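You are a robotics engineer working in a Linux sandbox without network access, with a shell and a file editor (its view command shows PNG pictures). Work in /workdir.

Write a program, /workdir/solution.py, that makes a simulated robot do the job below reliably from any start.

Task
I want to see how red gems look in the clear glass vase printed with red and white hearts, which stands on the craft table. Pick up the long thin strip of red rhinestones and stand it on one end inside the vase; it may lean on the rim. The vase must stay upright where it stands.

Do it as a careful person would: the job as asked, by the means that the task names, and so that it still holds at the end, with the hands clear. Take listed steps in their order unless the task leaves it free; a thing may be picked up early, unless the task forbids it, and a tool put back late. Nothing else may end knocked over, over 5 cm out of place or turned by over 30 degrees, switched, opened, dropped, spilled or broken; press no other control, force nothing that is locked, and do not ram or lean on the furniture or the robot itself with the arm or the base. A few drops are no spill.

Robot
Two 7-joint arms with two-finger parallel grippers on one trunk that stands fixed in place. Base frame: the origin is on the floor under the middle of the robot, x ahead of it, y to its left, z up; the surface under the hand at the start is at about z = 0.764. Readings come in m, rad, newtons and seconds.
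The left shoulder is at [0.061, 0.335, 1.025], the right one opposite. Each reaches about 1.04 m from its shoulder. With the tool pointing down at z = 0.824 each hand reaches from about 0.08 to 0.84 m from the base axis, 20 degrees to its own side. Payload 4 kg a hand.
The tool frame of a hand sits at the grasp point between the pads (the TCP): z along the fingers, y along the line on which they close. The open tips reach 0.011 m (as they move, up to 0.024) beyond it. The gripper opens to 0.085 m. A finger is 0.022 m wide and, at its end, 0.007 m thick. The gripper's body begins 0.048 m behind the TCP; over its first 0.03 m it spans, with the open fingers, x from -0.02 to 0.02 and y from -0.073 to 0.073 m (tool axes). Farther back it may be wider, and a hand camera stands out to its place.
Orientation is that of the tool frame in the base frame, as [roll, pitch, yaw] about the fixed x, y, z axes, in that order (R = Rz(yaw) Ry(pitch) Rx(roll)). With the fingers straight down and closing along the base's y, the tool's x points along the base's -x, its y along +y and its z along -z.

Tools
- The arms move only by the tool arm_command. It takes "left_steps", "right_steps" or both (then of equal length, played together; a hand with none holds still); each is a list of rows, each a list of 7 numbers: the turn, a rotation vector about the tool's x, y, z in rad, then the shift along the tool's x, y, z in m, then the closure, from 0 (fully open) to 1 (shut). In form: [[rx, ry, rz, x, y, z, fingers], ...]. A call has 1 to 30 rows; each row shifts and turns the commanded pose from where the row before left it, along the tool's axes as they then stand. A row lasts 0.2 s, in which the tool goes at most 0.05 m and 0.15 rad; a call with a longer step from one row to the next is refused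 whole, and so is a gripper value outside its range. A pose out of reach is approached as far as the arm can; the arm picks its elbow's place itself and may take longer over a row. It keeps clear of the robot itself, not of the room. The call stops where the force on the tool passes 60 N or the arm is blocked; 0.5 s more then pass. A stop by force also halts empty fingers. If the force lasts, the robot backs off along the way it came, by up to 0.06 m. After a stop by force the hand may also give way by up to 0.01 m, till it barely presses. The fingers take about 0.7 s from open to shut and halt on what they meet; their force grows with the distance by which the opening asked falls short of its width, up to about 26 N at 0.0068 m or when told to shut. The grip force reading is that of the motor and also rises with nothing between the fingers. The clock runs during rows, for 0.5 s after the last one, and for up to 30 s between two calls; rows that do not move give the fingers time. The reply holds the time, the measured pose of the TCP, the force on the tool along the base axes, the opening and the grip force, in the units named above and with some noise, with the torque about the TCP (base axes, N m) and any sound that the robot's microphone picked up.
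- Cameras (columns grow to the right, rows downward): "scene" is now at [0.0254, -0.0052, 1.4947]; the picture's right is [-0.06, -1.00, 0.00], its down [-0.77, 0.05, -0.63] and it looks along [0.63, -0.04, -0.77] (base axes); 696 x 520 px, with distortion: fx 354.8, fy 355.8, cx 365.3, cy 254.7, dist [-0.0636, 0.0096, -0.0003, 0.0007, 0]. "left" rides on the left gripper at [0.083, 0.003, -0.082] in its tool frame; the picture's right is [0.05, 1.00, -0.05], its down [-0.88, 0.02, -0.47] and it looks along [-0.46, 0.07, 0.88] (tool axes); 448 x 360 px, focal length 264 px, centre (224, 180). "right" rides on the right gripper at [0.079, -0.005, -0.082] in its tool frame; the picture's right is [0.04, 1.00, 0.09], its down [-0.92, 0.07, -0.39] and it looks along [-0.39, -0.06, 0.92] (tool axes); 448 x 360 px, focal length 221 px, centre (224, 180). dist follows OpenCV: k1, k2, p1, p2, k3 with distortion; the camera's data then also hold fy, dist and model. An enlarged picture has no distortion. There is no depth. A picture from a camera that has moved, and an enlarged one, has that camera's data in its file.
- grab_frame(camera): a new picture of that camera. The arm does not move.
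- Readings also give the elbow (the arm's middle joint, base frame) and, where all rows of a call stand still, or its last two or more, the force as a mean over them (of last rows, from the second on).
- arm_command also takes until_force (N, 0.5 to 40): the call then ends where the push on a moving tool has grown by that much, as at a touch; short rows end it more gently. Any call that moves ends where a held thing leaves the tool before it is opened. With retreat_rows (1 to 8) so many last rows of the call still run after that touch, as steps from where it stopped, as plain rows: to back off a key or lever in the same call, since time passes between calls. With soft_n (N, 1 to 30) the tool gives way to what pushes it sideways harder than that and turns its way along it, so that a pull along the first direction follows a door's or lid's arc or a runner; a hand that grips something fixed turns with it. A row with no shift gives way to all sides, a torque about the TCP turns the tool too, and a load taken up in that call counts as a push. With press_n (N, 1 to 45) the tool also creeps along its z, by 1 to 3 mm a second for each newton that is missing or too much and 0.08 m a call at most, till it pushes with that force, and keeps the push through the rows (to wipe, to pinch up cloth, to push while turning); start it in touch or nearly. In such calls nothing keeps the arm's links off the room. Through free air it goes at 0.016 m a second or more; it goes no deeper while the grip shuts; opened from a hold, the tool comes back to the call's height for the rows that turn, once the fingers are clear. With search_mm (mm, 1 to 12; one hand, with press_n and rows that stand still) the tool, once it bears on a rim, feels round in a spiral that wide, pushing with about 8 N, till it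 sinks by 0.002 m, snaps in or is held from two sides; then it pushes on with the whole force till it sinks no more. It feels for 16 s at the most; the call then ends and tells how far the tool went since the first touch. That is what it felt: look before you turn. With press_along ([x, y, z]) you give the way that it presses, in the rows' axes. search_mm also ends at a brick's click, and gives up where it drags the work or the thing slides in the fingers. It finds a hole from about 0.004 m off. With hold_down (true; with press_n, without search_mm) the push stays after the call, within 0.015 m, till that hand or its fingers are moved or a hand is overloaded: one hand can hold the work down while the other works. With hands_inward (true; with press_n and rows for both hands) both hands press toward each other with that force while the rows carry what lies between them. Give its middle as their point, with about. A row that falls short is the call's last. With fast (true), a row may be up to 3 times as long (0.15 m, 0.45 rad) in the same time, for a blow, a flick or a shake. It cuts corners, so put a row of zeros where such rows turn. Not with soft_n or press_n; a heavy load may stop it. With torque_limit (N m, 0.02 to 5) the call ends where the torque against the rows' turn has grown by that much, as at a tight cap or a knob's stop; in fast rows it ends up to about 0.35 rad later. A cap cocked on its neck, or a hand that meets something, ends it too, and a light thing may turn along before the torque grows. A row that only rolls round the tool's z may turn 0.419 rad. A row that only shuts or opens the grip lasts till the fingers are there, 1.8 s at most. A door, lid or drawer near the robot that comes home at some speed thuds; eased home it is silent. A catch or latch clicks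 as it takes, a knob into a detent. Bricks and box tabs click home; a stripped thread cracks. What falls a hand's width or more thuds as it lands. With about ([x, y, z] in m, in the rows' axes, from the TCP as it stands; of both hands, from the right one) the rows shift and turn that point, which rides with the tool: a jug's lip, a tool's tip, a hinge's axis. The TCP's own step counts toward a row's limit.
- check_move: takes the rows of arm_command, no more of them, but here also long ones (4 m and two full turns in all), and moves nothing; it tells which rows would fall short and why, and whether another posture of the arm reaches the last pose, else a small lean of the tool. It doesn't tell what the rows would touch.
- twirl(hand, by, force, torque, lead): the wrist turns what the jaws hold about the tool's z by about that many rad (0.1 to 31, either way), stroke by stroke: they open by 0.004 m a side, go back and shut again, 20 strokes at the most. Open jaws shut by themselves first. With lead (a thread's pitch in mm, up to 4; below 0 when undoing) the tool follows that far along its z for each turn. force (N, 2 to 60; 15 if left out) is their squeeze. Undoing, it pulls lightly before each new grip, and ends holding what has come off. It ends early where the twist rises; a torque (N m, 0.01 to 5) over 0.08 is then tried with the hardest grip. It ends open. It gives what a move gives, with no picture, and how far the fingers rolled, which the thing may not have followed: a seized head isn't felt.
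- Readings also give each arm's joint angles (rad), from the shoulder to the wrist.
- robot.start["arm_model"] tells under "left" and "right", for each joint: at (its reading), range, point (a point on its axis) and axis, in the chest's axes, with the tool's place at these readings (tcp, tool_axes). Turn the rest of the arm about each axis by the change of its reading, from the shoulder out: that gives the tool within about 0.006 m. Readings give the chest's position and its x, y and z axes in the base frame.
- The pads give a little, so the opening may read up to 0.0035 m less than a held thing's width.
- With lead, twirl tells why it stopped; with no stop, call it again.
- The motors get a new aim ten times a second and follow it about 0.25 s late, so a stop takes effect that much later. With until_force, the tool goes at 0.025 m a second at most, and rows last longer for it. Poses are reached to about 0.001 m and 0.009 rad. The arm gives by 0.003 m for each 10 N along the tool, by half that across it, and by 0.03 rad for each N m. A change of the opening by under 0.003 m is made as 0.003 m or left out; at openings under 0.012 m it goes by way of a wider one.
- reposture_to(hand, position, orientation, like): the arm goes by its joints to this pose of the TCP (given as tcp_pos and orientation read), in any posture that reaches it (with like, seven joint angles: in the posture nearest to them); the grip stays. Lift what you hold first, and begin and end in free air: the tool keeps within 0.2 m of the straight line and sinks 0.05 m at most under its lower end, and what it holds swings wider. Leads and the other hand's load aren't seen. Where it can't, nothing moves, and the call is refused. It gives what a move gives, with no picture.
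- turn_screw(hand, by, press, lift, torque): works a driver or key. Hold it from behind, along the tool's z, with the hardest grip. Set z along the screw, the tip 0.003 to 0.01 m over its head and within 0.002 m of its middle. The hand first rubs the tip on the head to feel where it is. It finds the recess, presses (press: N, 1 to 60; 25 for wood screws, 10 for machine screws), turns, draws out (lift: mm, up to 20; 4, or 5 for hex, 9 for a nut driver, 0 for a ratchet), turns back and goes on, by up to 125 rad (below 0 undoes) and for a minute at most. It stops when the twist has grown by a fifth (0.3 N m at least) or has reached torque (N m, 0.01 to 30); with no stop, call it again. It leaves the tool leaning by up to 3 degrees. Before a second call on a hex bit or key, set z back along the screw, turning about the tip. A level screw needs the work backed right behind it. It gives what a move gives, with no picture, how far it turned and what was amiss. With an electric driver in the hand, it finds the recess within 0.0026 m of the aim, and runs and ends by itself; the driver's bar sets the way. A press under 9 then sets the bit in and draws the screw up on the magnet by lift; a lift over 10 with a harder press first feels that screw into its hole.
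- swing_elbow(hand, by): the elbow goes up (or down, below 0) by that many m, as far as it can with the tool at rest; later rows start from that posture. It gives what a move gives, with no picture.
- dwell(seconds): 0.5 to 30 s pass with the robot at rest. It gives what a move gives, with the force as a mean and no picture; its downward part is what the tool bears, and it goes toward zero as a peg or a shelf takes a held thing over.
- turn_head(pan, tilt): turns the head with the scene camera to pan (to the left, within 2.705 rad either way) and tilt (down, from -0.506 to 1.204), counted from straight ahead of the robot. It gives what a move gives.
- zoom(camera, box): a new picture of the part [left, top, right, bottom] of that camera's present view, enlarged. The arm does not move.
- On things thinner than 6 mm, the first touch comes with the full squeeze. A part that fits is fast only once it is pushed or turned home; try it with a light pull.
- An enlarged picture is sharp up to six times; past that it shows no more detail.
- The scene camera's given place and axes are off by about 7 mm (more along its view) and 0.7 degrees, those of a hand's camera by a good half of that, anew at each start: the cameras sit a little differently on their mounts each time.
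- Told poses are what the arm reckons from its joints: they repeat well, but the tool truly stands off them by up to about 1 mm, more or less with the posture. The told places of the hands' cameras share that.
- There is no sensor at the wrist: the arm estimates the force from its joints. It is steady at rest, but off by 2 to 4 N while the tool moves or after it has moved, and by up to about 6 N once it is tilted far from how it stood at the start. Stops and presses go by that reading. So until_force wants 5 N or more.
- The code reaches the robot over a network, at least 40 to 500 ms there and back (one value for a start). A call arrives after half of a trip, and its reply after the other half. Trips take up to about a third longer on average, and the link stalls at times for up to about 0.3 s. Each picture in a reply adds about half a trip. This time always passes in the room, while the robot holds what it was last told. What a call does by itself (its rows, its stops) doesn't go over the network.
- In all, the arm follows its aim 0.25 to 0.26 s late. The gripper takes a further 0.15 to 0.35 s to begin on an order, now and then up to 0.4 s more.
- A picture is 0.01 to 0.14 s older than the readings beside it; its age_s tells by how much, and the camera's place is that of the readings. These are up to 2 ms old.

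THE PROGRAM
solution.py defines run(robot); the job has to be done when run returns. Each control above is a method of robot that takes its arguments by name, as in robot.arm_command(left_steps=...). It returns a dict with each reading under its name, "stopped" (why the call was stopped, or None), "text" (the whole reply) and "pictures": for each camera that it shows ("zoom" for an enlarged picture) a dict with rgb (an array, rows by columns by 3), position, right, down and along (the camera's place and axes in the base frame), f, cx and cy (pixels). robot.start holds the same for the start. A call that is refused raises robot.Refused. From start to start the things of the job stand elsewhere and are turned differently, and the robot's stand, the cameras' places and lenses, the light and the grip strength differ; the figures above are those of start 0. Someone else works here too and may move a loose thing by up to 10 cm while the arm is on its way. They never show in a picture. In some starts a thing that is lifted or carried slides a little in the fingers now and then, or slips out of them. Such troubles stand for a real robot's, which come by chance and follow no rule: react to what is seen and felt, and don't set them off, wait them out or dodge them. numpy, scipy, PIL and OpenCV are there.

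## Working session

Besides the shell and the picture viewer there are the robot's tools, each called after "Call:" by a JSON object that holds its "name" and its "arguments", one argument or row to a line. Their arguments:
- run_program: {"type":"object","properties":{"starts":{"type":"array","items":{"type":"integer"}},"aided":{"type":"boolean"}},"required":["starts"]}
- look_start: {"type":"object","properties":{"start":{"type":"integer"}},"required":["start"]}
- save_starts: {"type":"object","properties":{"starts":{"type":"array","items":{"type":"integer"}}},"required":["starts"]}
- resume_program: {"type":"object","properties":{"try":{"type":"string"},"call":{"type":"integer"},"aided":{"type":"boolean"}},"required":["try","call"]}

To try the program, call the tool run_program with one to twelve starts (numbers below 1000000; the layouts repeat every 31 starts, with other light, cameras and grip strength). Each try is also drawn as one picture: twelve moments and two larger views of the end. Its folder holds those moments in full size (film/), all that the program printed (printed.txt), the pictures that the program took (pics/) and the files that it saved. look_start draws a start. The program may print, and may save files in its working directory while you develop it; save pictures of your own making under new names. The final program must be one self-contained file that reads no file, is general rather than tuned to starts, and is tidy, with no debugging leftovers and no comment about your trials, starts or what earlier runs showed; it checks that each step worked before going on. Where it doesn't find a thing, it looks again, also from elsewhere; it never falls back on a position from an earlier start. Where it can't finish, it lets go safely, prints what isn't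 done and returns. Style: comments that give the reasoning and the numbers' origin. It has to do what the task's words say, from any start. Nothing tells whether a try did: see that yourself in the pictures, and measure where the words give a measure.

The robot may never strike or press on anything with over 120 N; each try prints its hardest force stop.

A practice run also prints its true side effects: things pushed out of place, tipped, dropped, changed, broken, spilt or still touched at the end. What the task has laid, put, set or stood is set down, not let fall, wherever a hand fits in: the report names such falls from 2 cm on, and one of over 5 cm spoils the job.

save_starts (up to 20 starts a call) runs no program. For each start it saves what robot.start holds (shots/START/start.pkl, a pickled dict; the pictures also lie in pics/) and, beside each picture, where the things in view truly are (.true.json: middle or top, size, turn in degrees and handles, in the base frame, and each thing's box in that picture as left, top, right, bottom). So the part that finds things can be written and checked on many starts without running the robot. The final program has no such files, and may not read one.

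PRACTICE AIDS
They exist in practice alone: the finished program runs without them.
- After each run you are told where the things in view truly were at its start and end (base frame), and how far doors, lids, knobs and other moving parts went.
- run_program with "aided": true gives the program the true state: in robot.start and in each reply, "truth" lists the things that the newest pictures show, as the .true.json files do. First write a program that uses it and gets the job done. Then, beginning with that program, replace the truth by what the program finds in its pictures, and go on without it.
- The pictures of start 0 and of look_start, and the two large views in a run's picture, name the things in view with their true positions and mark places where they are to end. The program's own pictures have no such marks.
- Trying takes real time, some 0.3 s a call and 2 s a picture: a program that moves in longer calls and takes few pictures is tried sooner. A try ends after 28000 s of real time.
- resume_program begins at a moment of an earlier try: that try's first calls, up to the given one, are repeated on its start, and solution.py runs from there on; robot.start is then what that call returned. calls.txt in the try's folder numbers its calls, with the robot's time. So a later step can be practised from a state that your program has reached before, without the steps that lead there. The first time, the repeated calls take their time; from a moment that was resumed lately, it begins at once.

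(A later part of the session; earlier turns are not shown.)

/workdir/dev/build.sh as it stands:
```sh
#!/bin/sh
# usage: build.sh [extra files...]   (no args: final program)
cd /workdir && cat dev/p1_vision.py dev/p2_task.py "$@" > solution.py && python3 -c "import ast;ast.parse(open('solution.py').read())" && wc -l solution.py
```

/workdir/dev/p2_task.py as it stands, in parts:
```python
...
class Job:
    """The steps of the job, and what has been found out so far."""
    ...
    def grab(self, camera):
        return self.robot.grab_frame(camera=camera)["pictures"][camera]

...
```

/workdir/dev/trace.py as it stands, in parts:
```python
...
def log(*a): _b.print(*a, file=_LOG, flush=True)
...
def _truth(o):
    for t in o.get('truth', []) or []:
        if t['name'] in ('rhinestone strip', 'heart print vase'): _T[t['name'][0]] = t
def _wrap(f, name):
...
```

View /workdir/pics/s20.png

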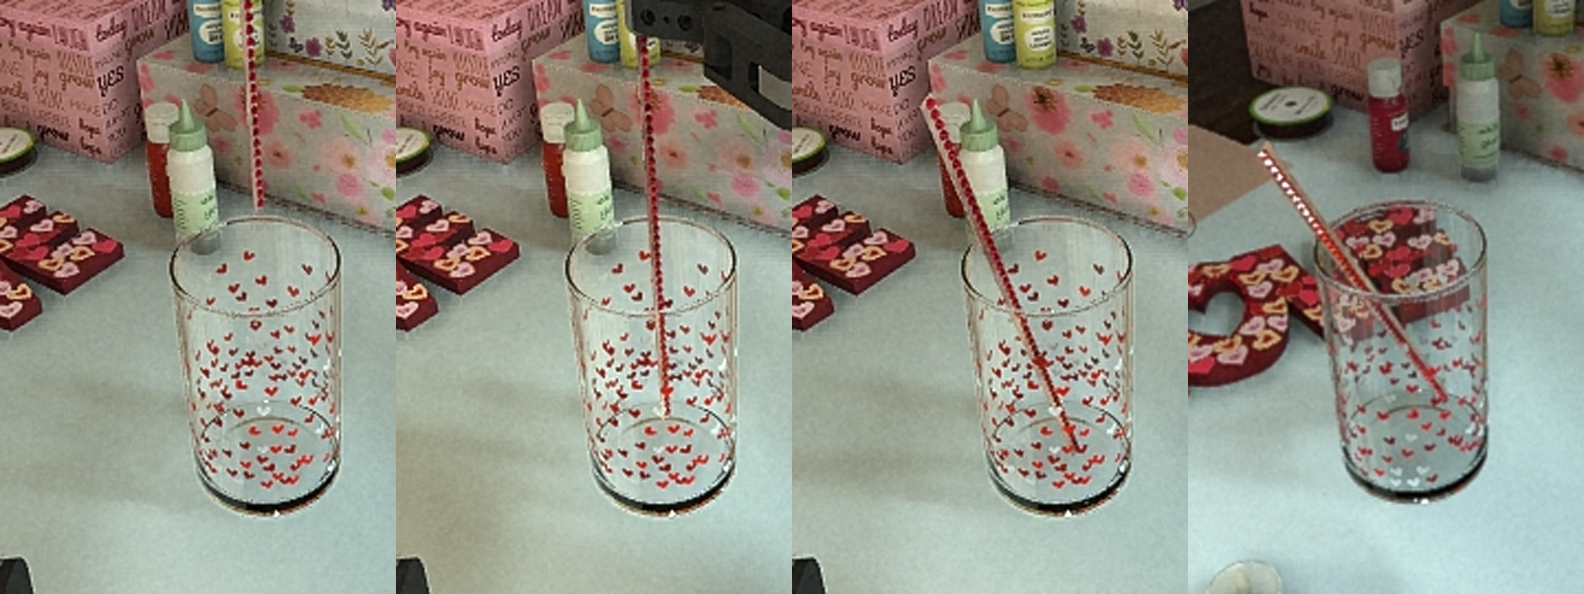

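Call:
{"name": "run_program", "arguments": {
  "starts": [21,22,23,24,25,26,27,28,29,30]
}}

```text
start 21: the program ran to its end; ended at 77 s after 41 calls; force stops 0; side effects: none; picture: runs/018_start21/film.png
truly, at the start (base frame, m): rhinestone strip middle [0.608, -0.222, 0.767], turned -4.0 degrees; heart print vase middle [0.998, -0.109, 0.838], turned 107.0 degrees; string art plaque middle [0.726, -0.364, 0.928], turned 179.0 degrees
truly, at the end (base frame, m): rhinestone strip middle [0.999, -0.083, 0.894], turned -87.0 degrees; heart print vase middle [0.998, -0.109, 0.838], turned 107.0 degrees; gem bowl middle [0.841, 0.228, 0.805], turned -98.0 degrees; nozzle cap middle [1.043, -0.208, 0.875], turned -137.0 degrees; LED tea light middle [0.949, 0.168, 0.783], turned -120.0 degrees; white paper strip middle [0.662, 0.091, 0.766], its own corners [[0.603, 0.23, 0.766], [0.596, -0.044, 0.766], [0.721, -0.048, 0.766], [0.728, 0.227, 0.766]], 100% lying open; teaspoon middle [0.689, 0.288, 0.773], turned -9.0 degrees; jar lid middle [1.072, 0.178, 0.832], turned -54.0 degrees; string art plaque middle [0.726, -0.364, 0.928], turned 179.0 degrees; glue bottle middle [1.043, -0.208, 0.817], turned -137.0 degrees; LED tea light middle [1.005, 0.248, 0.783], turned -57.0 degrees; paint brush middle [0.804, -0.249, 0.77], turned 16.0 degrees; pearl bead jar middle [1.072, 0.178, 0.8], turned -54.0 degrees; bottle cap middle [1.102, -0.338, 0.952], turned -124.0 degrees; butterfly box flap middle [0.746, -0.318, 0.821], turned to -0.0 degrees (shut 0.0, open 95.0); round bead case middle [0.904, -0.412, 0.907], turned -88.0 degrees
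truly, parts that move: easel strut turns from 0 (shut) to 45 (open) degrees: 45.2 at the start, 45.2 to 45.2 on the way, 45.2 at the end; butterfly box flap turns from 0 (shut) to 95 (open) degrees: -0 at the start, -0 to -0 on the way, -0 at the end; butterfly box lid turns from 0 (shut) to 115 (open) degrees: -0 at the start, -0 to -0 on the way, -0 at the end; bead case lid turns from 0 (shut) to 130 (open) degrees: -0 at the start, -0 to -0 on the way, -0 at the end; rose print box flap turns from 0 (shut) to 95 (open) degrees: 0 at the start, 0 to 0 on the way, 0 at the end; rose print box lid turns from 0 (shut) to 115 (open) degrees: -0 at the start, -0 to -0 on the way, -0 at the end
Done: the strip stands in the vase.

start 22: the program ran to its end; ended at 109 s after 46 calls; force stops 0; side effects: none; picture: runs/018_start22/film.png
truly, at the start (base frame, m): rhinestone strip middle [0.591, -0.124, 0.755], turned 19.0 degrees; heart print vase middle [0.877, 0.116, 0.827], turned -90.0 degrees; white paper strip middle [0.633, 0.15, 0.754], its own corners [[0.567, 0.286, 0.754], [0.573, 0.011, 0.754], [0.698, 0.014, 0.754], [0.692, 0.289, 0.754]], 100% lying open
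truly, at the end (base frame, m): rhinestone strip middle [0.868, 0.141, 0.883], turned -74.0 degrees; heart print vase middle [0.877, 0.116, 0.827], turned -90.0 degrees; teaspoon middle [0.65, 0.351, 0.761], turned 12.0 degrees; gem bowl middle [0.804, 0.295, 0.793], turned -50.0 degrees; white paper sheet middle [0.68, 0.501, 0.754], its own corners [[0.526, 0.587, 0.754], [0.558, 0.374, 0.754], [0.834, 0.414, 0.754], [0.802, 0.628, 0.754]], 100% lying open; white paper strip middle [0.633, 0.15, 0.754], its own corners [[0.567, 0.286, 0.754], [0.573, 0.011, 0.754], [0.698, 0.014, 0.754], [0.692, 0.289, 0.754]], 100% lying open; paint dish middle [0.958, 0.425, 0.768], turned -133.0 degrees; LED tea light middle [0.964, 0.24, 0.772], turned -99.0 degrees; string art plaque middle [0.718, -0.29, 0.908], turned 178.0 degrees; sponge middle [0.599, 0.669, 0.77]; butterfly box flap middle [0.739, -0.244, 0.81], turned to -0.0 degrees (shut 0.0, open 95.0); large wooden heart middle [0.923, 0.537, 0.757], turned -68.0 degrees
truly, parts that move: butterfly box flap turns from 0 (shut) to 95 (open) degrees: -0 at the start, -0 to -0 on the way, -0 at the end; butterfly box lid turns from 0 (shut) to 115 (open) degrees: -0 at the start, -0 to -0 on the way, -0 at the end; easel strut turns from 0 (shut) to 45 (open) degrees: 45.2 at the start, 45.2 to 45.2 on the way, 45.2 at the end; bead case lid turns from 0 (shut) to 130 (open) degrees: -0 at the start, -0 to -0 on the way, -0 at the end; rose print box flap turns from 0 (shut) to 95 (open) degrees: 0 at the start, 0 to 0 on the way, 0 at the end
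Setback: the strip does not lie between the fingers.
Done: the strip stands in the vase.

start 23: the program ran to its end; ended at 84 s after 40 calls; force stops 0; side effects: none; picture: runs/018_start23/film.png
truly, at the start (base frame, m): rhinestone strip middle [0.769, -0.199, 0.768], turned -13.0 degrees; heart print vase middle [1.049, -0.147, 0.84], turned 105.0 degrees; string art plaque middle [0.722, -0.337, 0.92], turned 177.0 degrees; easel strut middle [0.72, -0.373, 0.898], turned to 45.2 degrees (shut 0.0, open 45.0)
truly, at the end (base frame, m): rhinestone strip middle [1.049, -0.121, 0.895], turned -92.0 degrees; heart print vase middle [1.049, -0.147, 0.84], turned 105.0 degrees; gem bowl middle [0.866, 0.261, 0.806], turned -119.0 degrees; LED tea light middle [1.004, 0.195, 0.784], turned -66.0 degrees; nozzle cap middle [1.119, -0.219, 0.876], turned -117.0 degrees; bottle cap middle [1.124, -0.326, 0.953], turned -126.0 degrees; wild flower box lid middle [1.036, -0.389, 0.945], turned 180.0 degrees; round bead case middle [0.923, -0.391, 0.908], turned -90.0 degrees; string art plaque middle [0.722, -0.337, 0.92], turned 177.0 degrees; rose print box flap middle [1.064, -0.292, 0.839], turned to 0.0 degrees (shut 0.0, open 95.0); bead case lid middle [0.923, -0.416, 0.927], turned to -0.0 degrees (shut 0.0, open 130.0); jar lid middle [1.131, 0.254, 0.833], turned -32.0 degrees; bottle cap middle [1.159, -0.326, 0.953], turned -125.0 degrees; paint bottle middle [1.124, -0.326, 0.912], turned -126.0 degrees; white paper strip middle [0.681, 0.125, 0.767], its own corners [[0.624, 0.265, 0.767], [0.613, -0.009, 0.767], [0.737, -0.015, 0.767], [0.749, 0.26, 0.767]], 100% lying open; wild flower box middle [1.036, -0.389, 0.916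], turned 180.0 degrees
truly, parts that move: easel strut turns from 0 (shut) to 45 (open) degrees: 45.2 at the start, 45.2 to 45.2 on the way, 45.2 at the end; butterfly box flap turns from 0 (shut) to 95 (open) degrees: -0 at the start, -0 to -0 on the way, -0 at the end; butterfly box lid turns from 0 (shut) to 115 (open) degrees: -0 at the start, -0 to -0 on the way, -0 at the end; bead case lid turns from 0 (shut) to 130 (open) degrees: -0 at the start, -0 to -0 on the way, -0 at the end; rose print box flap turns from 0 (shut) to 95 (open) degrees: 0 at the start, 0 to 0 on the way, 0 at the end; rose print box lid turns from 0 (shut) to 115 (open) degrees: -0 at the start, -0 to -0 on the way, -0 at the end
Done: the strip stands in the vase.

start 24: the program ran to its end; ended at 75 s after 36 calls; force stops 0; side effects: none; picture: runs/018_start24/film.png
truly, at the start (base frame, m): rhinestone strip middle [0.627, -0.129, 0.753], turned -32.0 degrees; heart print vase middle [1.02, -0.01, 0.824], turned -177.0 degrees; string art plaque middle [0.737, -0.33, 0.904], turned 173.0 degrees; easel strut middle [0.733, -0.365, 0.882], turned to 45.2 degrees (shut 0.0, open 45.0)
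truly, at the end (base frame, m): rhinestone strip middle [1.012, 0.014, 0.88], turned -78.0 degrees; heart print vase middle [1.02, -0.01, 0.824], turned -177.0 degrees; gem bowl middle [0.868, 0.257, 0.791], turned -89.0 degrees; LED tea light middle [0.968, 0.176, 0.769], turned -49.0 degrees; teaspoon middle [0.754, 0.332, 0.758], turned 4.0 degrees; paint dish middle [0.956, 0.405, 0.765], turned -130.0 degrees; LED tea light middle [1.071, 0.261, 0.769], turned -42.0 degrees; white paper strip middle [0.695, 0.125, 0.752], its own corners [[0.638, 0.265, 0.752], [0.627, -0.01, 0.752], [0.752, -0.015, 0.752], [0.763, 0.26, 0.752]], 100% lying open; rinse cup middle [1.091, 0.385, 0.794], turned -63.0 degrees; nozzle cap middle [1.098, -0.184, 0.861], turned -98.0 degrees; jar lid middle [1.173, 0.292, 0.818], turned -80.0 degrees; white paper sheet middle [0.764, 0.472, 0.752], its own corners [[0.616, 0.568, 0.752], [0.634, 0.353, 0.752], [0.912, 0.376, 0.752], [0.894, 0.591, 0.752]], 100% lying open; string art plaque middle [0.737, -0.33, 0.904], turned 173.0 degrees; pearl bead jar middle [1.173, 0.292, 0.786], turned -80.0 degrees; glue bottle middle [1.098, -0.184, 0.803], turned -98.0 degrees; round bead case middle [0.912, -0.36, 0.892], turned -93.0 degrees
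truly, parts that move: easel strut turns from 0 (shut) to 45 (open) degrees: 45.2 at the start, 45.2 to 45.2 on the way, 45.2 at the end; butterfly box flap turns from 0 (shut) to 95 (open) degrees: -0 at the start, -0 to -0 on the way, -0 at the end; butterfly box lid turns from 0 (shut) to 115 (open) degrees: -0 at the start, -0 to -0 on the way, -0 at the end; bead case lid turns from 0 (shut) to 130 (open) degrees: -0 at the start, -0 to -0 on the way, -0 at the end; rose print box flap turns from 0 (shut) to 95 (open) degrees: 0 at the start, 0 to 0 on the way, 0 at the end; rose print box lid turns from 0 (shut) to 115 (open) degrees: -0 at the start, -0 to -0 on the way, -0 at the end
Done: the strip stands in the vase.

start 25: the program ran to its end; ended at 92 s after 42 calls; force stops 0; side effects: none; picture: runs/018_start25/film.png
truly, at the start (base frame, m): rhinestone strip middle [0.689, -0.096, 0.757], turned -20.0 degrees; heart print vase middle [0.958, -0.144, 0.829], turned -144.0 degrees; string art plaque middle [0.772, -0.328, 0.917], turned -179.0 degrees; easel strut middle [0.772, -0.368, 0.892], turned to 45.2 degrees (shut 0.0, open 45.0)
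truly, at the end (base frame, m): rhinestone strip middle [0.959, -0.119, 0.885], turned -95.0 degrees; heart print vase middle [0.958, -0.144, 0.829], turned -144.0 degrees; string art plaque middle [0.772, -0.328, 0.917], turned -179.0 degrees; gem bowl middle [0.883, 0.253, 0.795], turned -28.0 degrees; butterfly box flap middle [0.791, -0.282, 0.812], turned to -0.0 degrees (shut 0.0, open 95.0); white paper strip middle [0.712, 0.111, 0.756], its own corners [[0.654, 0.25, 0.756], [0.646, -0.025, 0.756], [0.771, -0.028, 0.756], [0.778, 0.247, 0.756]], 100% lying open; butterfly box lid middle [0.801, -0.355, 0.841], turned to -0.0 degrees (shut 0.0, open 115.0); paint brush middle [0.812, -0.234, 0.76], turned 10.0 degrees; teaspoon middle [0.712, 0.289, 0.763], turned -3.0 degrees; LED tea light middle [0.995, 0.183, 0.773], turned -42.0 degrees; nozzle cap middle [1.094, -0.179, 0.865], turned -107.0 degrees; jar lid middle [1.08, 0.222, 0.822], turned -90.0 degrees; round bead case middle [0.955, -0.41, 0.896], turned -87.0 degrees; bead case lid middle [0.956, -0.434, 0.915], turned to -0.0 degrees (shut 0.0, open 130.0); butterfly box middle [0.801, -0.354, 0.798], turned -172.0 degrees; pearl bead jar middle [1.08, 0.222, 0.791], turned -90.0 degrees
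truly, parts that move: easel strut turns from 0 (shut) to 45 (open) degrees: 45.2 at the start, 45.2 to 45.2 on the way, 45.2 at the end; butterfly box flap turns from 0 (shut) to 95 (open) degrees: -0 at the start, -0 to -0 on the way, -0 at the end; butterfly box lid turns from 0 (shut) to 115 (open) degrees: -0 at the start, -0 to -0 on the way, -0 at the end; bead case lid turns from 0 (shut) to 130 (open) degrees: -0 at the start, -0 to -0 on the way, -0 at the end; rose print box flap turns from 0 (shut) to 95 (open) degrees: 0 at the start, 0 to 0 on the way, 0 at the end; rose print box lid turns from 0 (shut) to 115 (open) degrees: -0 at the start, -0 to -0 on the way, -0 at the end
Done: the strip stands in the vase.

start 26: the program ran to its end; ended at 81 s after 36 calls; force stops 0; side effects: none; picture: runs/018_start26/film.png
truly, at the start (base frame, m): rhinestone strip middle [0.553, -0.224, 0.767], turned 18.0 degrees; heart print vase middle [0.961, -0.001, 0.839], turned -74.0 degrees; string art plaque middle [0.634, -0.35, 0.922], turned 174.0 degrees; easel strut middle [0.63, -0.387, 0.899], turned to 45.2 degrees (shut 0.0, open 45.0); butterfly box lid middle [0.66, -0.38, 0.852], turned to -0.0 degrees (shut 0.0, open 115.0)
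truly, at the end (base frame, m): rhinestone strip middle [0.954, 0.024, 0.895], turned -80.0 degrees; heart print vase middle [0.961, -0.001, 0.839], turned -74.0 degrees; gem bowl middle [0.757, 0.242, 0.805], turned -57.0 degrees; jar lid middle [0.96, 0.213, 0.832], turned -86.0 degrees; LED tea light middle [0.884, 0.21, 0.783], turned -83.0 degrees; pearl bead jar middle [0.96, 0.213, 0.801], turned -86.0 degrees; LED tea light middle [0.947, 0.296, 0.783], turned -80.0 degrees; paint dish middle [0.895, 0.379, 0.779], turned -57.0 degrees; teaspoon middle [0.638, 0.316, 0.773], turned 5.0 degrees; rinse cup middle [1.031, 0.351, 0.809], turned -143.0 degrees; white paper strip middle [0.585, 0.107, 0.766], its own corners [[0.524, 0.246, 0.766], [0.521, -0.029, 0.766], [0.646, -0.031, 0.766], [0.649, 0.244, 0.766]], 100% lying open; white paper sheet middle [0.645, 0.456, 0.766], its own corners [[0.494, 0.548, 0.766], [0.518, 0.334, 0.766], [0.795, 0.364, 0.766], [0.772, 0.579, 0.766]], 100% lying open; nozzle cap middle [1.046, -0.214, 0.875], turned -59.0 degrees; large wooden heart middle [0.888, 0.496, 0.769], turned -79.0 degrees; mixing cup middle [1.041, 0.444, 0.789], turned -87.0 degrees; bottle cap middle [1.032, -0.315, 0.952], turned -123.0 degrees
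truly, parts that move: easel strut turns from 0 (shut) to 45 (open) degrees: 45.2 at the start, 45.2 to 45.2 on the way, 45.2 at the end; butterfly box lid turns from 0 (shut) to 115 (open) degrees: -0 at the start, -0 to -0 on the way, -0 at the end; butterfly box flap turns from 0 (shut) to 95 (open) degrees: -0 at the start, -0 to -0 on the way, -0 at the end; rose print box flap turns from 0 (shut) to 95 (open) degrees: 0 at the start, 0 to 0 on the way, 0 at the end
Done: the strip stands in the vase.

start 27: the program ran to its end; ended at 91 s after 38 calls; force stops 0; side effects: none; picture: runs/018_start27/film.png
truly, at the start (base frame, m): rhinestone strip middle [0.624, -0.115, 0.762], turned 2.0 degrees; heart print vase middle [0.602, -0.229, 0.834], turned 96.0 degrees; string art plaque middle [0.645, -0.397, 0.92], turned 168.0 degrees; easel strut middle [0.637, -0.435, 0.896], turned to 45.2 degrees (shut 0.0, open 45.0); butterfly box lid middle [0.667, -0.429, 0.846], turned to -0.0 degrees (shut 0.0, open 115.0); butterfly box flap middle [0.674, -0.355, 0.817], turned to -0.0 degrees (shut 0.0, open 95.0)
truly, at the end (base frame, m): rhinestone strip middle [0.604, -0.207, 0.889], turned -105.0 degrees; heart print vase middle [0.6, -0.233, 0.834], turned 100.0 degrees; string art plaque middle [0.645, -0.397, 0.92], turned 168.0 degrees; butterfly box flap middle [0.674, -0.355, 0.817], turned to -0.0 degrees (shut 0.0, open 95.0); butterfly box lid middle [0.667, -0.429, 0.846], turned to -0.0 degrees (shut 0.0, open 115.0); white paper strip middle [0.65, 0.051, 0.761], its own corners [[0.604, 0.195, 0.761], [0.571, -0.078, 0.761], [0.695, -0.093, 0.761], [0.728, 0.18, 0.761]], 100% lying open; paint brush middle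 [0.754, -0.267, 0.765], turned 33.0 degrees
truly, parts that move: easel strut turns from 0 (shut) to 45 (open) degrees: 45.2 at the start, 45.2 to 45.2 on the way, 45.2 at the end; butterfly box lid turns from 0 (shut) to 115 (open) degrees: -0 at the start, -0 to -0 on the way, -0 at the end; butterfly box flap turns from 0 (shut) to 95 (open) degrees: -0 at the start, -0 to -0 on the way, -0 at the end; bead case lid turns from 0 (shut) to 130 (open) degrees: -0 at the start, -0 to -0 on the way, -0 at the end
Done: the strip stands in the vase.

start 28: the program ran to its end; ended at 86 s after 42 calls; force stops 0; side effects: none; picture: runs/018_start28/film.png
truly, at the start (base frame, m): rhinestone strip middle [0.586, -0.203, 0.765], turned -36.0 degrees; heart print vase middle [0.757, -0.218, 0.836], turned -174.0 degrees; string art plaque middle [0.625, -0.386, 0.924], turned 160.0 degrees; easel strut middle [0.611, -0.424, 0.899], turned to 45.2 degrees (shut 0.0, open 45.0); white paper strip middle [0.645, 0.048, 0.764], its own corners [[0.605, 0.193, 0.764], [0.561, -0.078, 0.764], [0.684, -0.098, 0.764], [0.728, 0.173, 0.764]], 100% lying open; butterfly box lid middle [0.642, -0.422, 0.849], turned to -0.0 degrees (shut 0.0, open 115.0); butterfly box flap middle [0.659, -0.35, 0.819], turned to -0.0 degrees (shut 0.0, open 95.0); teaspoon middle [0.695, 0.225, 0.77], turned -9.0 degrees; butterfly box middle [0.642, -0.42, 0.805], turned 167.0 degrees; gem bowl middle [0.841, 0.165, 0.803], turned -95.0 degrees
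truly, at the end (base frame, m): rhinestone strip middle [0.754, -0.192, 0.893], turned -98.0 degrees; heart print vase middle [0.757, -0.218, 0.836], turned -174.0 degrees; string art plaque middle [0.625, -0.386, 0.924], turned 160.0 degrees; easel strut middle [0.611, -0.424, 0.899], turned to 45.2 degrees (shut 0.0, open 45.0); butterfly box flap middle [0.659, -0.35, 0.819], turned to -0.0 degrees (shut 0.0, open 95.0); butterfly box lid middle [0.642, -0.422, 0.849], turned to -0.0 degrees (shut 0.0, open 115.0); white paper strip middle [0.645, 0.048, 0.764], its own corners [[0.605, 0.193, 0.764], [0.561, -0.078, 0.764], [0.684, -0.098, 0.764], [0.728, 0.173, 0.764]], 100% lying open; paint brush middle [0.756, -0.303, 0.767], turned -5.0 degrees; teaspoon middle [0.695, 0.225, 0.77], turned -9.0 degrees; butterfly box middle [0.642, -0.42, 0.805], turned 167.0 degrees; gem bowl middle [0.841, 0.165, 0.803], turned -95.0 degrees; round bead case middle [0.818, -0.483, 0.903], turned -95.0 degrees; bead case lid middle [0.815, -0.506, 0.921], turned to -0.0 degrees (shut 0.0, open 130.0)
truly, parts that move: easel strut turns from 0 (shut) to 45 (open) degrees: 45.2 at the start, 45.2 to 45.2 on the way, 45.2 at the end; butterfly box lid turns from 0 (shut) to 115 (open) degrees: -0 at the start, -0 to -0 on the way, -0 at the end; butterfly box flap turns from 0 (shut) to 95 (open) degrees: -0 at the start, -0 to -0 on the way, -0 at the end; bead case lid turns from 0 (shut) to 130 (open) degrees: -0 at the start, -0 to -0 on the way, -0 at the end; rose print box flap turns from 0 (shut) to 95 (open) degrees: 0 at the start, 0 to 0 on the way, 0 at the end; rose print box lid turns from 0 (shut) to 115 (open) degrees: -0 at the start, -0 to -0 on the way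, -0 at the end
Done: the strip stands in the vase.

start 29: the program ran to its end; ended at 88 s after 49 calls; force stops 0; side effects: none; picture: runs/018_start29/film.png
truly, at the start (base frame, m): rhinestone strip middle [0.809, -0.138, 0.769], turned 0.0 degrees; heart print vase middle [0.805, 0.065, 0.84], turned 16.0 degrees
truly, at the end (base frame, m): rhinestone strip middle [0.797, 0.09, 0.896], turned -67.0 degrees; heart print vase middle [0.805, 0.065, 0.84], turned 16.0 degrees; white paper strip middle [0.679, 0.09, 0.768], its own corners [[0.627, 0.232, 0.768], [0.606, -0.043, 0.768], [0.731, -0.052, 0.768], [0.752, 0.222, 0.768]], 100% lying open; teaspoon middle [0.746, 0.294, 0.775], turned 2.0 degrees; white paper sheet middle [0.762, 0.434, 0.768], its own corners [[0.617, 0.536, 0.768], [0.627, 0.32, 0.768], [0.906, 0.333, 0.768], [0.896, 0.548, 0.768]], 100% lying open; gem bowl middle [0.863, 0.216, 0.807], turned -90.0 degrees; sponge middle [0.698, 0.61, 0.784]
truly, parts that move: easel strut turns from 0 (shut) to 45 (open) degrees: 45.2 at the start, 45.2 to 45.2 on the way, 45.2 at the end; butterfly box flap turns from 0 (shut) to 95 (open) degrees: -0 at the start, -0 to -0 on the way, -0 at the end; butterfly box lid turns from 0 (shut) to 115 (open) degrees: -0 at the start, -0 to -0 on the way, -0 at the end; bead case lid turns from 0 (shut) to 130 (open) degrees: -0 at the start, -0 to -0 on the way, -0 at the end; rose print box flap turns from 0 (shut) to 95 (open) degrees: 0 at the start, 0 to 0 on the way, 0 at the end
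Done: the strip stands in the vase.

start 30: the program ran to its end; ended at 99 s after 46 calls; force stops 0; side effects: none; picture: runs/018_start30/film.png
truly, at the start (base frame, m): rhinestone strip middle [0.784, -0.214, 0.771], turned -19.0 degrees; heart print vase middle [0.889, 0.038, 0.843], turned 102.0 degrees; white paper strip middle [0.673, 0.09, 0.77], its own corners [[0.613, 0.228, 0.77], [0.609, -0.047, 0.77], [0.734, -0.048, 0.77], [0.738, 0.227, 0.77]], 100% lying open
truly, at the end (base frame, m): rhinestone strip middle [0.884, 0.064, 0.899], turned -69.0 degrees; heart print vase middle [0.889, 0.038, 0.843], turned 102.0 degrees; teaspoon middle [0.703, 0.281, 0.777], turned 16.0 degrees; gem bowl middle [0.848, 0.23, 0.809], turned -91.0 degrees; white paper sheet middle [0.734, 0.439, 0.77], its own corners [[0.584, 0.531, 0.77], [0.607, 0.317, 0.77], [0.884, 0.346, 0.77], [0.861, 0.561, 0.77]], 100% lying open; white paper strip middle [0.673, 0.09, 0.77], its own corners [[0.613, 0.228, 0.77], [0.609, -0.047, 0.77], [0.734, -0.048, 0.77], [0.738, 0.227, 0.77]], 100% lying open; paint dish middle [0.932, 0.35, 0.783], turned -140.0 degrees; LED tea light middle [0.959, 0.149, 0.787], turned -76.0 degrees; sponge middle [0.66, 0.61, 0.786]; string art plaque middle [0.742, -0.352, 0.933], turned 176.0 degrees; LED tea light middle [1.032, 0.284, 0.787], turned -64.0 degrees
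truly, parts that move: butterfly box flap turns from 0 (shut) to 95 (open) degrees: -0 at the start, -0 to -0 on the way, -0 at the end; butterfly box lid turns from 0 (shut) to 115 (open) degrees: -0 at the start, -0 to -0 on the way, -0 at the end; bead case lid turns from 0 (shut) to 130 (open) degrees: -0 at the start, -0 to -0 on the way, -0 at the end
Done: the strip stands in the vase.
```

View /workdir/runs/018_start27/film.png

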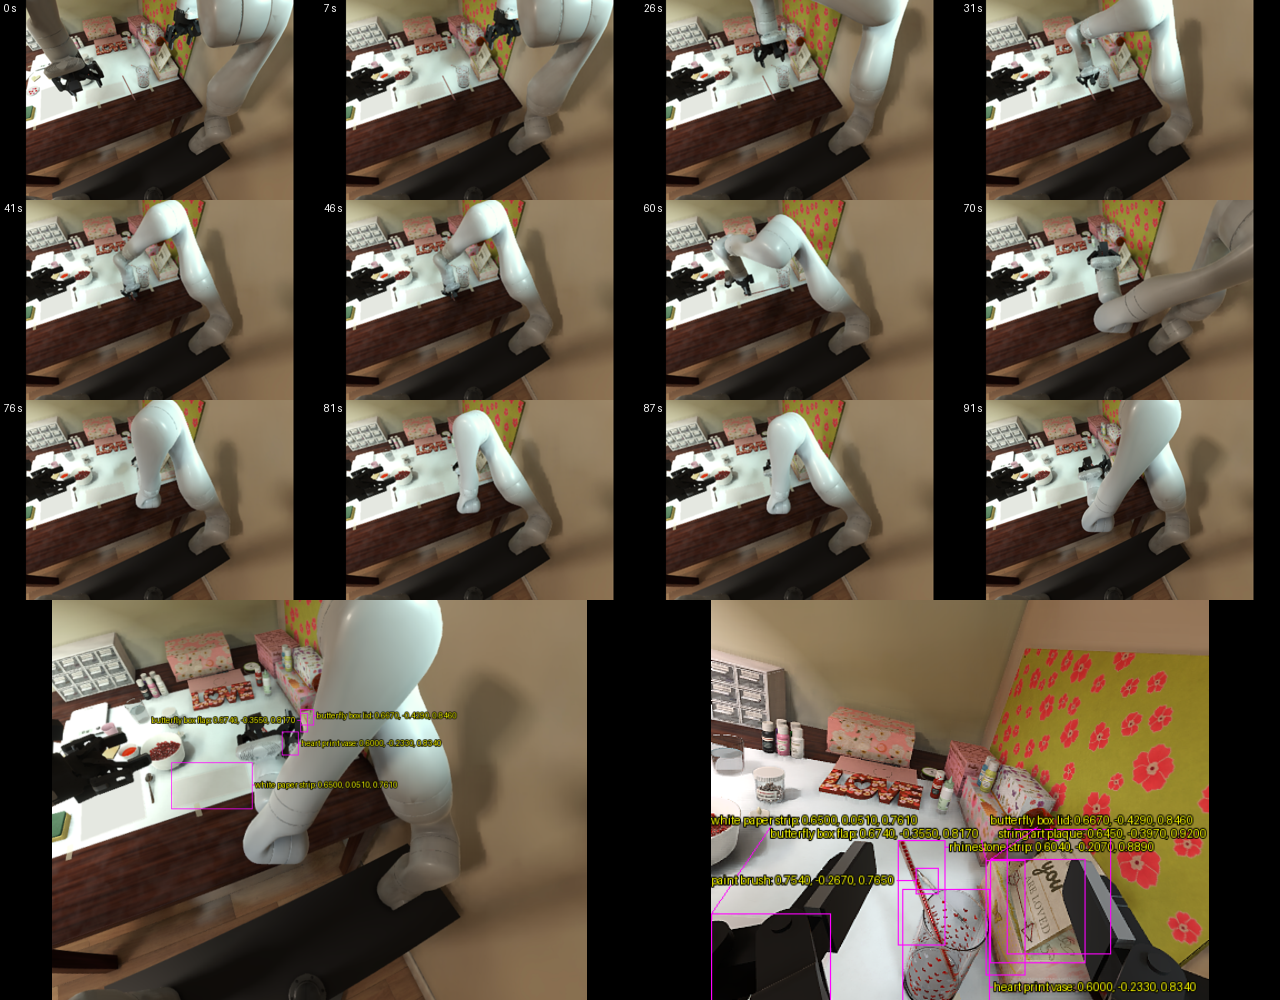

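```bash
cd /workdir && cp solution.py dev/final_v1.py && cat runs/018_start27/calls.txt | tr '\n' ';'; sed -n '/    def approach/,/    def hanging_pose/p' solution.py
```

```text
1 0.2 s zoom;2 0.9 s zoom;3 1.5 s grab_frame;4 7.2 s reposture_to;5 7.5 s zoom;6 8.1 s grab_frame;7 25.7 s reposture_to;8 27.7 s arm_command;9 28.0 s grab_frame;10 31.0 s arm_command;11 35.4 s arm_command;12 35.7 s grab_frame;13 40.6 s arm_command;14 40.9 s grab_frame;15 43.8 s arm_command;16 44.8 s arm_command;17 45.8 s arm_command;18 48.2 s arm_command;19 50.2 s arm_command;20 51.2 s arm_command;21 52.2 s arm_command;22 54.0 s arm_command;23 55.8 s arm_command;24 59.6 s arm_command;25 63.4 s arm_command;26 69.5 s arm_command;27 69.8 s zoom;28 72.3 s arm_command;29 72.6 s zoom;30 75.5 s arm_command;31 75.8 s zoom;32 81.2 s arm_command;33 82.2 s arm_command;34 84.4 s arm_command;35 87.2 s arm_command;36 89.4 s arm_command;37 90.6 s arm_command;38 90.9 s zoom;    def approach(self):
        """The level way in which the fingers point at the vase.

        It starts before the chest rather than at the shoulder, which keeps the
        forearm off the tall things along the right wall.
        """
        return level(self.vase - [0.3, -0.14, 0.0])

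    def turning_pose(self, x, height):
        """Fingers down, with the level strip's middle over the turning place."""
        position = TURNING_PLACE + (STRIP_LENGTH / 2 - STUB) * x
        return self.over(position, height + FINGER_REACH), axes_from(x, -UP)

    def swing_round(self):
        """Lift the strip and turn it till its free end points back at the robot."""
        position, axes = self.hand.aim
        x = level(axes[:, 0])
        # 0.1 clears the bowl and the boxes; it goes over the vase only if that is in its way.
        shares = np.linspace(0, 1, 20)[:, None]
        swept = (position - self.hanging * x * shares[:, None]
                 + (self.turning_pose(x, 0)[0] - position) * shares)
        gap = np.linalg.norm((swept - self.vase)[..., :2], axis=-1).min() - VASE_RADIUS
        height = 0.1 if gap > 0.015 else VASE_HEIGHT + 0.03
        self.carry(position + height * UP, step=0.02)
        self.carry(*self.turning_pose(x, height))
        position, axes = self.turning_pose(self.approach(), height)
        # Of the two ways round, take the one that unwinds the wrist's last joint.
        angle = turn_between(self.hand.aim[1], axes)[2]
        angle += 2 * np.pi * round((self.hand.reading("joint angles")[6] - angle) / (2 * np.pi))
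        for share in (0.5, 1.0):
            self.carry(*self.turning_pose(turn(-share * angle * UP) @ x, height),
                       about=(STUB - STRIP_LENGTH / 2, 0, 0))

    def hanging_pose(self, tip, lean=(0, 0, 0)):
```

```bash
cd /workdir && python3 - <<'E'
p='dev/trace.py'; s=open(p).read()
s=s.replace("""        if t['name'] in ('rhinestone strip', 'heart print vase'): _T[t['name'][0]] = t""",
"""        if t['name'] == 'heart print vase' and 'h' in _T and (t['centre'], t.get('yaw')) != (_T['h']['centre'], _T['h'].get('yaw')): log('VASE MOVED in next call', t['centre'], t.get('yaw'), t.get('tilt'))
        if t['name'] in ('rhinestone strip', 'heart print vase'): _T[t['name'][0]] = t""")
open(p,'w').write(s)
E
cat > dev/peek.py <<'E'

_carry0 = Job.carry
def _c0(self, *a, **k):
    _carry0(self, *a, **k); self.grab('left')
Job.carry = _c0
E
dev/build.sh dev/trace.py dev/peek.py
```

```text
955 solution.py
```

Call:
{"name": "run_program", "arguments": {
  "starts": [27,58,59],
  "aided": true
}}

```text
start 27: the program ran to its end; ended at 95 s after 47 calls; force stops 0; side effects: none; picture: runs/019_start27/film.png
truly, at the start (base frame, m): rhinestone strip middle [0.624, -0.115, 0.762], turned 2.0 degrees; heart print vase middle [0.602, -0.229, 0.834], turned 96.0 degrees; string art plaque middle [0.645, -0.397, 0.92], turned 168.0 degrees; easel strut middle [0.637, -0.435, 0.896], turned to 45.2 degrees (shut 0.0, open 45.0); butterfly box lid middle [0.667, -0.429, 0.846], turned to -0.0 degrees (shut 0.0, open 115.0); butterfly box flap middle [0.674, -0.355, 0.817], turned to -0.0 degrees (shut 0.0, open 95.0)
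truly, at the end (base frame, m): rhinestone strip middle [0.605, -0.208, 0.889], turned -103.0 degrees; heart print vase middle [0.6, -0.233, 0.834], turned 101.0 degrees; string art plaque middle [0.645, -0.397, 0.92], turned 168.0 degrees; butterfly box flap middle [0.674, -0.355, 0.817], turned to -0.0 degrees (shut 0.0, open 95.0); butterfly box lid middle [0.667, -0.429, 0.846], turned to -0.0 degrees (shut 0.0, open 115.0); white paper strip middle [0.65, 0.051, 0.761], its own corners [[0.604, 0.195, 0.761], [0.571, -0.078, 0.761], [0.695, -0.093, 0.761], [0.728, 0.18, 0.761]], 100% lying open; paint brush middle [0.754, -0.267, 0.765], turned 33.0 degrees
truly, parts that move: easel strut turns from 0 (shut) to 45 (open) degrees: 45.2 at the start, 45.2 to 45.2 on the way, 45.2 at the end; butterfly box lid turns from 0 (shut) to 115 (open) degrees: -0 at the start, -0 to -0 on the way, -0 at the end; butterfly box flap turns from 0 (shut) to 95 (open) degrees: -0 at the start, -0 to -0 on the way, -0 at the end; bead case lid turns from 0 (shut) to 130 (open) degrees: -0 at the start, -0 to -0 on the way, -0 at the end
Done: the strip stands in the vase.

start 58: the program ran to its end; ended at 120 s after 67 calls; force stops 0; side effects: none; picture: runs/019_start58/film.png
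truly, at the start (base frame, m): rhinestone strip middle [0.624, -0.115, 0.762], turned 2.0 degrees; heart print vase middle [0.602, -0.229, 0.834], turned 96.0 degrees; string art plaque middle [0.645, -0.396, 0.92], turned 168.0 degrees; easel strut middle [0.637, -0.435, 0.896], turned to 45.2 degrees (shut 0.0, open 45.0); white paper strip middle [0.65, 0.051, 0.761], its own corners [[0.604, 0.195, 0.761], [0.571, -0.078, 0.761], [0.695, -0.093, 0.761], [0.728, 0.18, 0.761]], 100% lying open
truly, at the end (base frame, m): rhinestone strip middle [0.601, -0.211, 0.89], turned -112.0 degrees; heart print vase middle [0.595, -0.236, 0.834], turned 110.0 degrees; string art plaque middle [0.645, -0.396, 0.92], turned 168.0 degrees; butterfly box flap middle [0.674, -0.355, 0.817], turned to -0.0 degrees (shut 0.0, open 95.0); butterfly box lid middle [0.668, -0.429, 0.846], turned to -0.0 degrees (shut 0.0, open 115.0); white paper strip middle [0.65, 0.051, 0.761], its own corners [[0.604, 0.195, 0.761], [0.571, -0.078, 0.761], [0.695, -0.093, 0.761], [0.728, 0.18, 0.761]], 100% lying open
truly, parts that move: easel strut turns from 0 (shut) to 45 (open) degrees: 45.2 at the start, 45.2 to 45.2 on the way, 45.2 at the end; butterfly box flap turns from 0 (shut) to 95 (open) degrees: -0 at the start, -0 to -0 on the way, -0 at the end; butterfly box lid turns from 0 (shut) to 115 (open) degrees: -0 at the start, -0 to -0 on the way, -0 at the end; bead case lid turns from 0 (shut) to 130 (open) degrees: -0 at the start, -0 to -0 on the way, -0 at the end
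Done: the strip stands in the vase.

start 59: the program ran to its end; ended at 80 s after 53 calls; force stops 0; side effects: none; picture: runs/019_start59/film.png
truly, at the start (base frame, m): rhinestone strip middle [0.586, -0.203, 0.765], turned -36.0 degrees; heart print vase middle [0.757, -0.218, 0.836], turned -174.0 degrees; string art plaque middle [0.625, -0.386, 0.924], turned 160.0 degrees; easel strut middle [0.611, -0.424, 0.899], turned to 45.2 degrees (shut 0.0, open 45.0); white paper strip middle [0.645, 0.048, 0.764], its own corners [[0.605, 0.194, 0.764], [0.561, -0.078, 0.764], [0.684, -0.098, 0.764], [0.728, 0.174, 0.764]], 100% lying open; butterfly box lid middle [0.642, -0.422, 0.849], turned to -0.0 degrees (shut 0.0, open 115.0)
truly, at the end (base frame, m): rhinestone strip middle [0.744, -0.195, 0.892], turned -74.0 degrees; heart print vase middle [0.757, -0.218, 0.836], turned -174.0 degrees; string art plaque middle [0.625, -0.386, 0.924], turned 160.0 degrees; butterfly box flap middle [0.659, -0.349, 0.819], turned to -0.0 degrees (shut 0.0, open 95.0); butterfly box lid middle [0.642, -0.422, 0.849], turned to -0.0 degrees (shut 0.0, open 115.0); paint brush middle [0.757, -0.302, 0.767], turned -5.0 degrees; white paper strip middle [0.645, 0.048, 0.764], its own corners [[0.605, 0.194, 0.764], [0.561, -0.078, 0.764], [0.684, -0.098, 0.764], [0.728, 0.174, 0.764]], 100% lying open; teaspoon middle [0.695, 0.226, 0.77], turned -9.0 degrees; butterfly box middle [0.643, -0.42, 0.805], turned 167.0 degrees; gem bowl middle [0.841, 0.166, 0.803], turned -95.0 degrees; round bead case middle [0.818, -0.483, 0.903], turned -95.0 degrees; bead case lid middle [0.816, -0.506, 0.921], turned to -0.0 degrees (shut 0.0, open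 130.0)
truly, parts that move: easel strut turns from 0 (shut) to 45 (open) degrees: 45.2 at the start, 45.2 to 45.2 on the way, 45.2 at the end; butterfly box lid turns from 0 (shut) to 115 (open) degrees: -0 at the start, -0 to -0 on the way, -0 at the end; butterfly box flap turns from 0 (shut) to 95 (open) degrees: -0 at the start, -0 to -0 on the way, -0 at the end; bead case lid turns from 0 (shut) to 130 (open) degrees: -0 at the start, -0 to -0 on the way, -0 at the end; rose print box flap turns from 0 (shut) to 95 (open) degrees: 0 at the start, 0 to 0 on the way, 0 at the end; rose print box lid turns from 0 (shut) to 115 (open) degrees: -0 at the start, -0 to -0 on the way, -0 at the end
Done: the strip stands in the vase.
```

```bash
cd /workdir && cp dev/final_v1.py solution.py; grep -v 'squeeze\|<pic>\|^>\|look_\|locate_' runs/019_start27/log.txt | sed -e "s/{'camera': '\([a-z]*\)'[^}]*}/\1/" -e 's/ F \[[^]]*\]//' | cut -c1-170 | awk '!(/arm r/ && prev==substr($0,index($0,"["),5) && z==substr($6,1,4)) {print} {prev=substr($0,index($0,"["),5); z=substr($6,1,4)}'; echo; dev/lg 019_start58 130| grep -B4 'VASE MOVED'; ls runs/019_start27/pics/*.png | xargs -n1 basename | tr '\n' ' '
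```

```text
    zoom scene ([0.624, -0.115, 0.762], 2.0, [0.761, 0.763]) ([0.602, -0.229, 0.834], 96.0, [0.761, 0.906])
  = find_hearts 0.2836 [ 1.14  -0.3    0.764] (0.2s)
    zoom scene ([0.624, -0.115, 0.762], 2.0, [0.761, 0.763]) ([0.602, -0.229, 0.834], 96.0, [0.761, 0.906])
  = find_hearts 0.9842 [ 0.635 -0.24   0.764] (0.2s)
    grab_frame left ([0.624, -0.115, 0.762], 2.0, [0.761, 0.763]) ([0.602, -0.229, 0.834], 96.0, [0.761, 0.906])
    rep l 7.2 [0.4573, 0.1256, 1.1533] w 0.0852 0.1 q [-0.206, 0.098, 0.04, 2.211, -1.515, 1.25, 2.276] e [0.1, 0.3441, 1.444] 
    zoom left ([0.624, -0.115, 0.762], 2.0, [0.761, 0.763]) ([0.602, -0.229, 0.834], 96.0, [0.761, 0.906])
  = find_hearts 0.7872 [ 0.595 -0.225  0.764] (0.0s)
  = fit_vase_outline 0.5949 [ 0.601 -0.231  0.764] (0.1s)
  = strip_stands False (0.6s)
    grab_frame right ([0.624, -0.115, 0.762], 2.0, [0.761, 0.763]) ([0.602, -0.229, 0.834], 96.0, [0.761, 0.906])
  = find_strip 0.1761 [[ 0.4934 -0.1161  0.7655] [ 0.7233 -0.1101  0.7655]] (1.0s)
  = plan_grip [[ 0.4934 -0.1161  0.7655] [ 0.7233 -0.1101  0.7655]] 0.0000 (0.1s)
    rep r 25.6 [0.4675, -0.1424, 1.1038] w 0.0852 0.0 q [0.391, 0.33, -0.063, 1.272, 0.024, 1.541, 2.712] e [0.1871, -0.283, 1.423] 
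    arm r 27.6 [0.5228, -0.1149, 0.9066] w 0.0852 0.0 q [0.375, 0.606, -0.093, 1.487, 0.059, 1.054, 2.69] e [0.284, -0.2479, 1.3711] 
    grab_frame right ([0.624, -0.115, 0.762], 2.0, [0.761, 0.763]) ([0.602, -0.229, 0.834], 96.0, [0.761, 0.906])
  = find_strip 0.2466 [[ 0.4953 -0.1141  0.7655] [ 0.7572 -0.1072  0.7655]] (0.2s)
  = offset_from_pinch 0.0026 0.0016 (0.0s)
    arm r 30.9 [0.5227, -0.1151, 0.9069] w 0.0316 0.1 q [0.375, 0.604, -0.093, 1.489, 0.059, 1.051, 2.69] e [0.284, -0.248, 1.372] 
    arm r 35.3 [0.5251, -0.113, 0.8167] w 0.0316 0.1 q [0.372, 0.737, -0.101, 1.576, 0.091, 0.834, 2.663] e [0.325, -0.2331, 1.3372] 
    grab_frame right ([0.624, -0.115, 0.762], 2.0, [0.761, 0.763]) ([0.602, -0.229, 0.834], 96.0, [0.761, 0.906])
  = find_strip 0.1513 [[ 0.4958 -0.114   0.7655] [ 0.6658 -0.1096  0.7655]] (0.1s)
  = offset_from_pinch 0.0007 -0.0003 (0.0s)
    arm r 40.5 [0.525, -0.1129, 0.7843] w 0.0316 0.3 q [0.386, 0.789, -0.079, 1.597, 0.08, 0.757, 2.67] e [0.338, -0.2229, 1.322] stopped in row 19 (right hand): the forc
    grab_frame right ([0.624, -0.115, 0.762], 2.0, [0.761, 0.763]) ([0.602, -0.229, 0.834], 96.0, [0.761, 0.906])
  = find_strip 0.1312 [[ 0.4973 -0.114   0.7618] [ 0.6663 -0.1096  0.7618]] (0.1s)
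  = offset_from_pinch 0.0023 -0.0004 (0.0s)
  = straddle 0.0277 (0.5s)
    arm r 43.7 [0.5256, -0.1126, 0.7849] w 0.008 1.1 q [0.386, 0.787, -0.079, 1.597, 0.08, 0.759, 2.672] e [0.338, -0.2229, 1.322] 
    arm r 53.7 [0.5247, -0.1133, 0.8842] w 0.008 5.1 q [0.361, 0.637, -0.119, 1.51, 0.082, 0.998, 2.67] e [0.296, -0.2468, 1.3631] 
    grab_frame left ([0.623, -0.111, 0.861], 2.0, [0.86, 0.863]) ([0.602, -0.229, 0.834], 96.0, [0.761, 0.906])
    arm r 56.0 [0.4197, -0.0829, 0.8843] w 0.008 6.2 q [0.508, 0.49, -0.129, 1.787, 0.08, 0.866, 2.498] e [0.2349, -0.239, 1.3958] 
    grab_frame left ([0.519, -0.081, 0.861], 2.0, [0.86, 0.862]) ([0.602, -0.229, 0.834], 96.0, [0.761, 0.906])
VASE MOVED in next call [0.6, -0.233, 0.834] 101.0 0
    arm r 60.3 [0.5338, 0.0182, 0.8834] w 0.008 5.2 q [0.792, 0.808, 0.326, 1.19, -0.251, 1.187, 0.972] e [0.279, -0.1158, 1.3141] 
    grab_frame left ([0.522, -0.08, 0.862], -97.0, [0.859, 0.864]) ([0.6, -0.233, 0.834], 101.0, [0.761, 0.906])
    arm r 64.6 [0.6154, -0.1103, 0.8848] w 0.008 4.9 q [0.702, 0.881, 0.71, 1.171, -0.557, 1.272, -0.325] e [0.3149, -0.1241, 1.2891] 
    grab_frame left ([0.521, -0.082, 0.861], 163.0, [0.86, 0.863]) ([0.6, -0.233, 0.834], 101.0, [0.761, 0.906])
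    arm r 71.1 [0.4348, -0.18, 1.1794] w 0.008 5.2 q [1.562, 0.183, 0.36, 2.367, 1.587, 1.482, -2.541] e [0.066, -0.2512, 1.4382] 
    grab_frame left ([0.458, -0.188, 1.08], -140.0, [0.95, 1.21]) ([0.6, -0.233, 0.834], 101.0, [0.761, 0.906])
    zoom left ([0.457, -0.188, 1.08], -171.0, [0.95, 1.21]) ([0.6, -0.233, 0.834], 101.0, [0.761, 0.906])
  = find_hearts 0.7862 [ 0.591  -0.231   0.7603] (0.0s)
  = fit_vase_outline 0.5967 [ 0.6    -0.2385  0.7603] (0.1s)
    arm r 74.4 [0.5782, -0.2322, 1.1786] w 0.008 5.1 q [1.145, 0.283, 0.527, 2.253, 2.026, 1.121, -2.644] e [0.1161, -0.223, 1.4282] 
    grab_frame left ([0.6, -0.241, 1.08], -95.0, [0.95, 1.21]) ([0.6, -0.233, 0.834], 101.0, [0.761, 0.906])
    zoom left ([0.6, -0.241, 1.08], -95.0, [0.95, 1.21]) ([0.6, -0.233, 0.834], 101.0, [0.761, 0.906])
  = fit_vase_outline 0.5786 [ 0.6    -0.2385  0.7603] (0.1s)
  = find_hanging_tip 0.1481 [ 0.5976 -0.2401  0.9527] (0.1s)
  = line_up 0.2260 (0.1s)
    arm r 78.0 [0.5783, -0.2323, 1.0446] w 0.008 5.2 q [0.78, 0.663, 0.089, 2.356, 2.101, 1.463, -3.065] e [0.2479, -0.1509, 1.3559] 
    grab_frame left ([0.6, -0.24, 0.947], 74.0, [0.817, 1.077]) ([0.6, -0.233, 0.834], 101.0, [0.761, 0.906])
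    zoom left ([0.6, -0.24, 0.947], 71.0, [0.817, 1.077]) ([0.6, -0.233, 0.834], 101.0, [0.761, 0.906])
  = fit_vase_outline 0.5658 [ 0.6    -0.2385  0.7603] (0.1s)
  = hang_into_vase 0.2260 (0.4s)
    arm r 84.1 [0.5774, -0.2316, 1.0008] w 0.008 4.6 q [0.508, 0.841, -0.283, 2.344, 2.128, 1.765, -3.047] e [0.3362, -0.1829, 1.3061] stopped in row 21 (right hand): the
    grab_frame left ([0.6, -0.239, 0.907], 145.0, [0.777, 1.037]) ([0.6, -0.233, 0.834], 101.0, [0.761, 0.906])
    arm r 87.8 [0.5918, -0.1913, 0.9981] w 0.008 5.0 q [0.583, 0.848, -0.264, 2.229, 2.084, 1.702, -2.737] e [0.3249, -0.1608, 1.304] 
    grab_frame left ([0.606, -0.221, 0.903], -110.0, [0.776, 1.03]) ([0.6, -0.233, 0.834], 101.0, [0.761, 0.906])
    arm r 91.1 [0.5919, -0.1914, 0.9986] w 0.0852 0.0 q [0.583, 0.846, -0.264, 2.229, 2.086, 1.702, -2.737] e [0.325, -0.1619, 1.305] 
    arm r 93.3 [0.4778, -0.1546, 1.0394] w 0.0852 0.1 q [0.878, 0.721, -0.354, 2.344, 1.705, 1.787, -2.77] e [0.2409, -0.1209, 1.342] 
    arm r 94.5 [0.4777, -0.1555, 1.1015] w 0.0852 0.1 q [0.843, 0.517, -0.389, 2.314, 1.698, 1.723, -2.545] e [0.2012, -0.18, 1.3919] 
    zoom left ([0.605, -0.208, 0.889], -103.0, [0.773, 1.006]) ([0.6, -0.233, 0.834], 101.0, [0.761, 0.906])
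  = find_hearts 0.8134 [ 0.59   -0.2285  0.7603] (0.0s)
  = fit_vase_outline 0.5332 [ 0.6005 -0.239   0.7603] (0.1s)
  = standing_score 0.9300 (0.1s)
  = strip_stands True (0.2s)
PRINT Done: the strip stands in the vase.

    arm r 86.3 [0.5221, -0.1156, 0.8847] F [0.0, 1.8, -0.4] w 0.008 3.6 
    grab_frame left ([0.624, -0.113, 0.862], 2.0, [0.86, 0.863]) ([0.602, -0.229, 0.834], 96.0, [0.761, 0.906])
    arm r 88.0 [0.4204, -0.0828, 0.8846] F [-1.4, 0.1, -0.2] w 0.008 4.0 
    grab_frame left ([0.522, -0.08, 0.862], 2.0, [0.86, 0.863]) ([0.602, -0.229, 0.834], 96.0, [0.761, 0.906])
VASE MOVED in next call [0.595, -0.236, 0.834] 110.0 0
000_left.png 000_right.png 000_scene.png 001_zoom.png 002_zoom.png 003_left.png 006_zoom.png 007_right.png 011_right.png 015_right.png 018_right.png 029_left.png 032_left.png 034_left.png 037_left.png 040_left.png 041_zoom.png 043_left.png 044_zoom.png 047_left.png 048_zoom.png 052_left.png 054_left.png 059_zoom.png 
```

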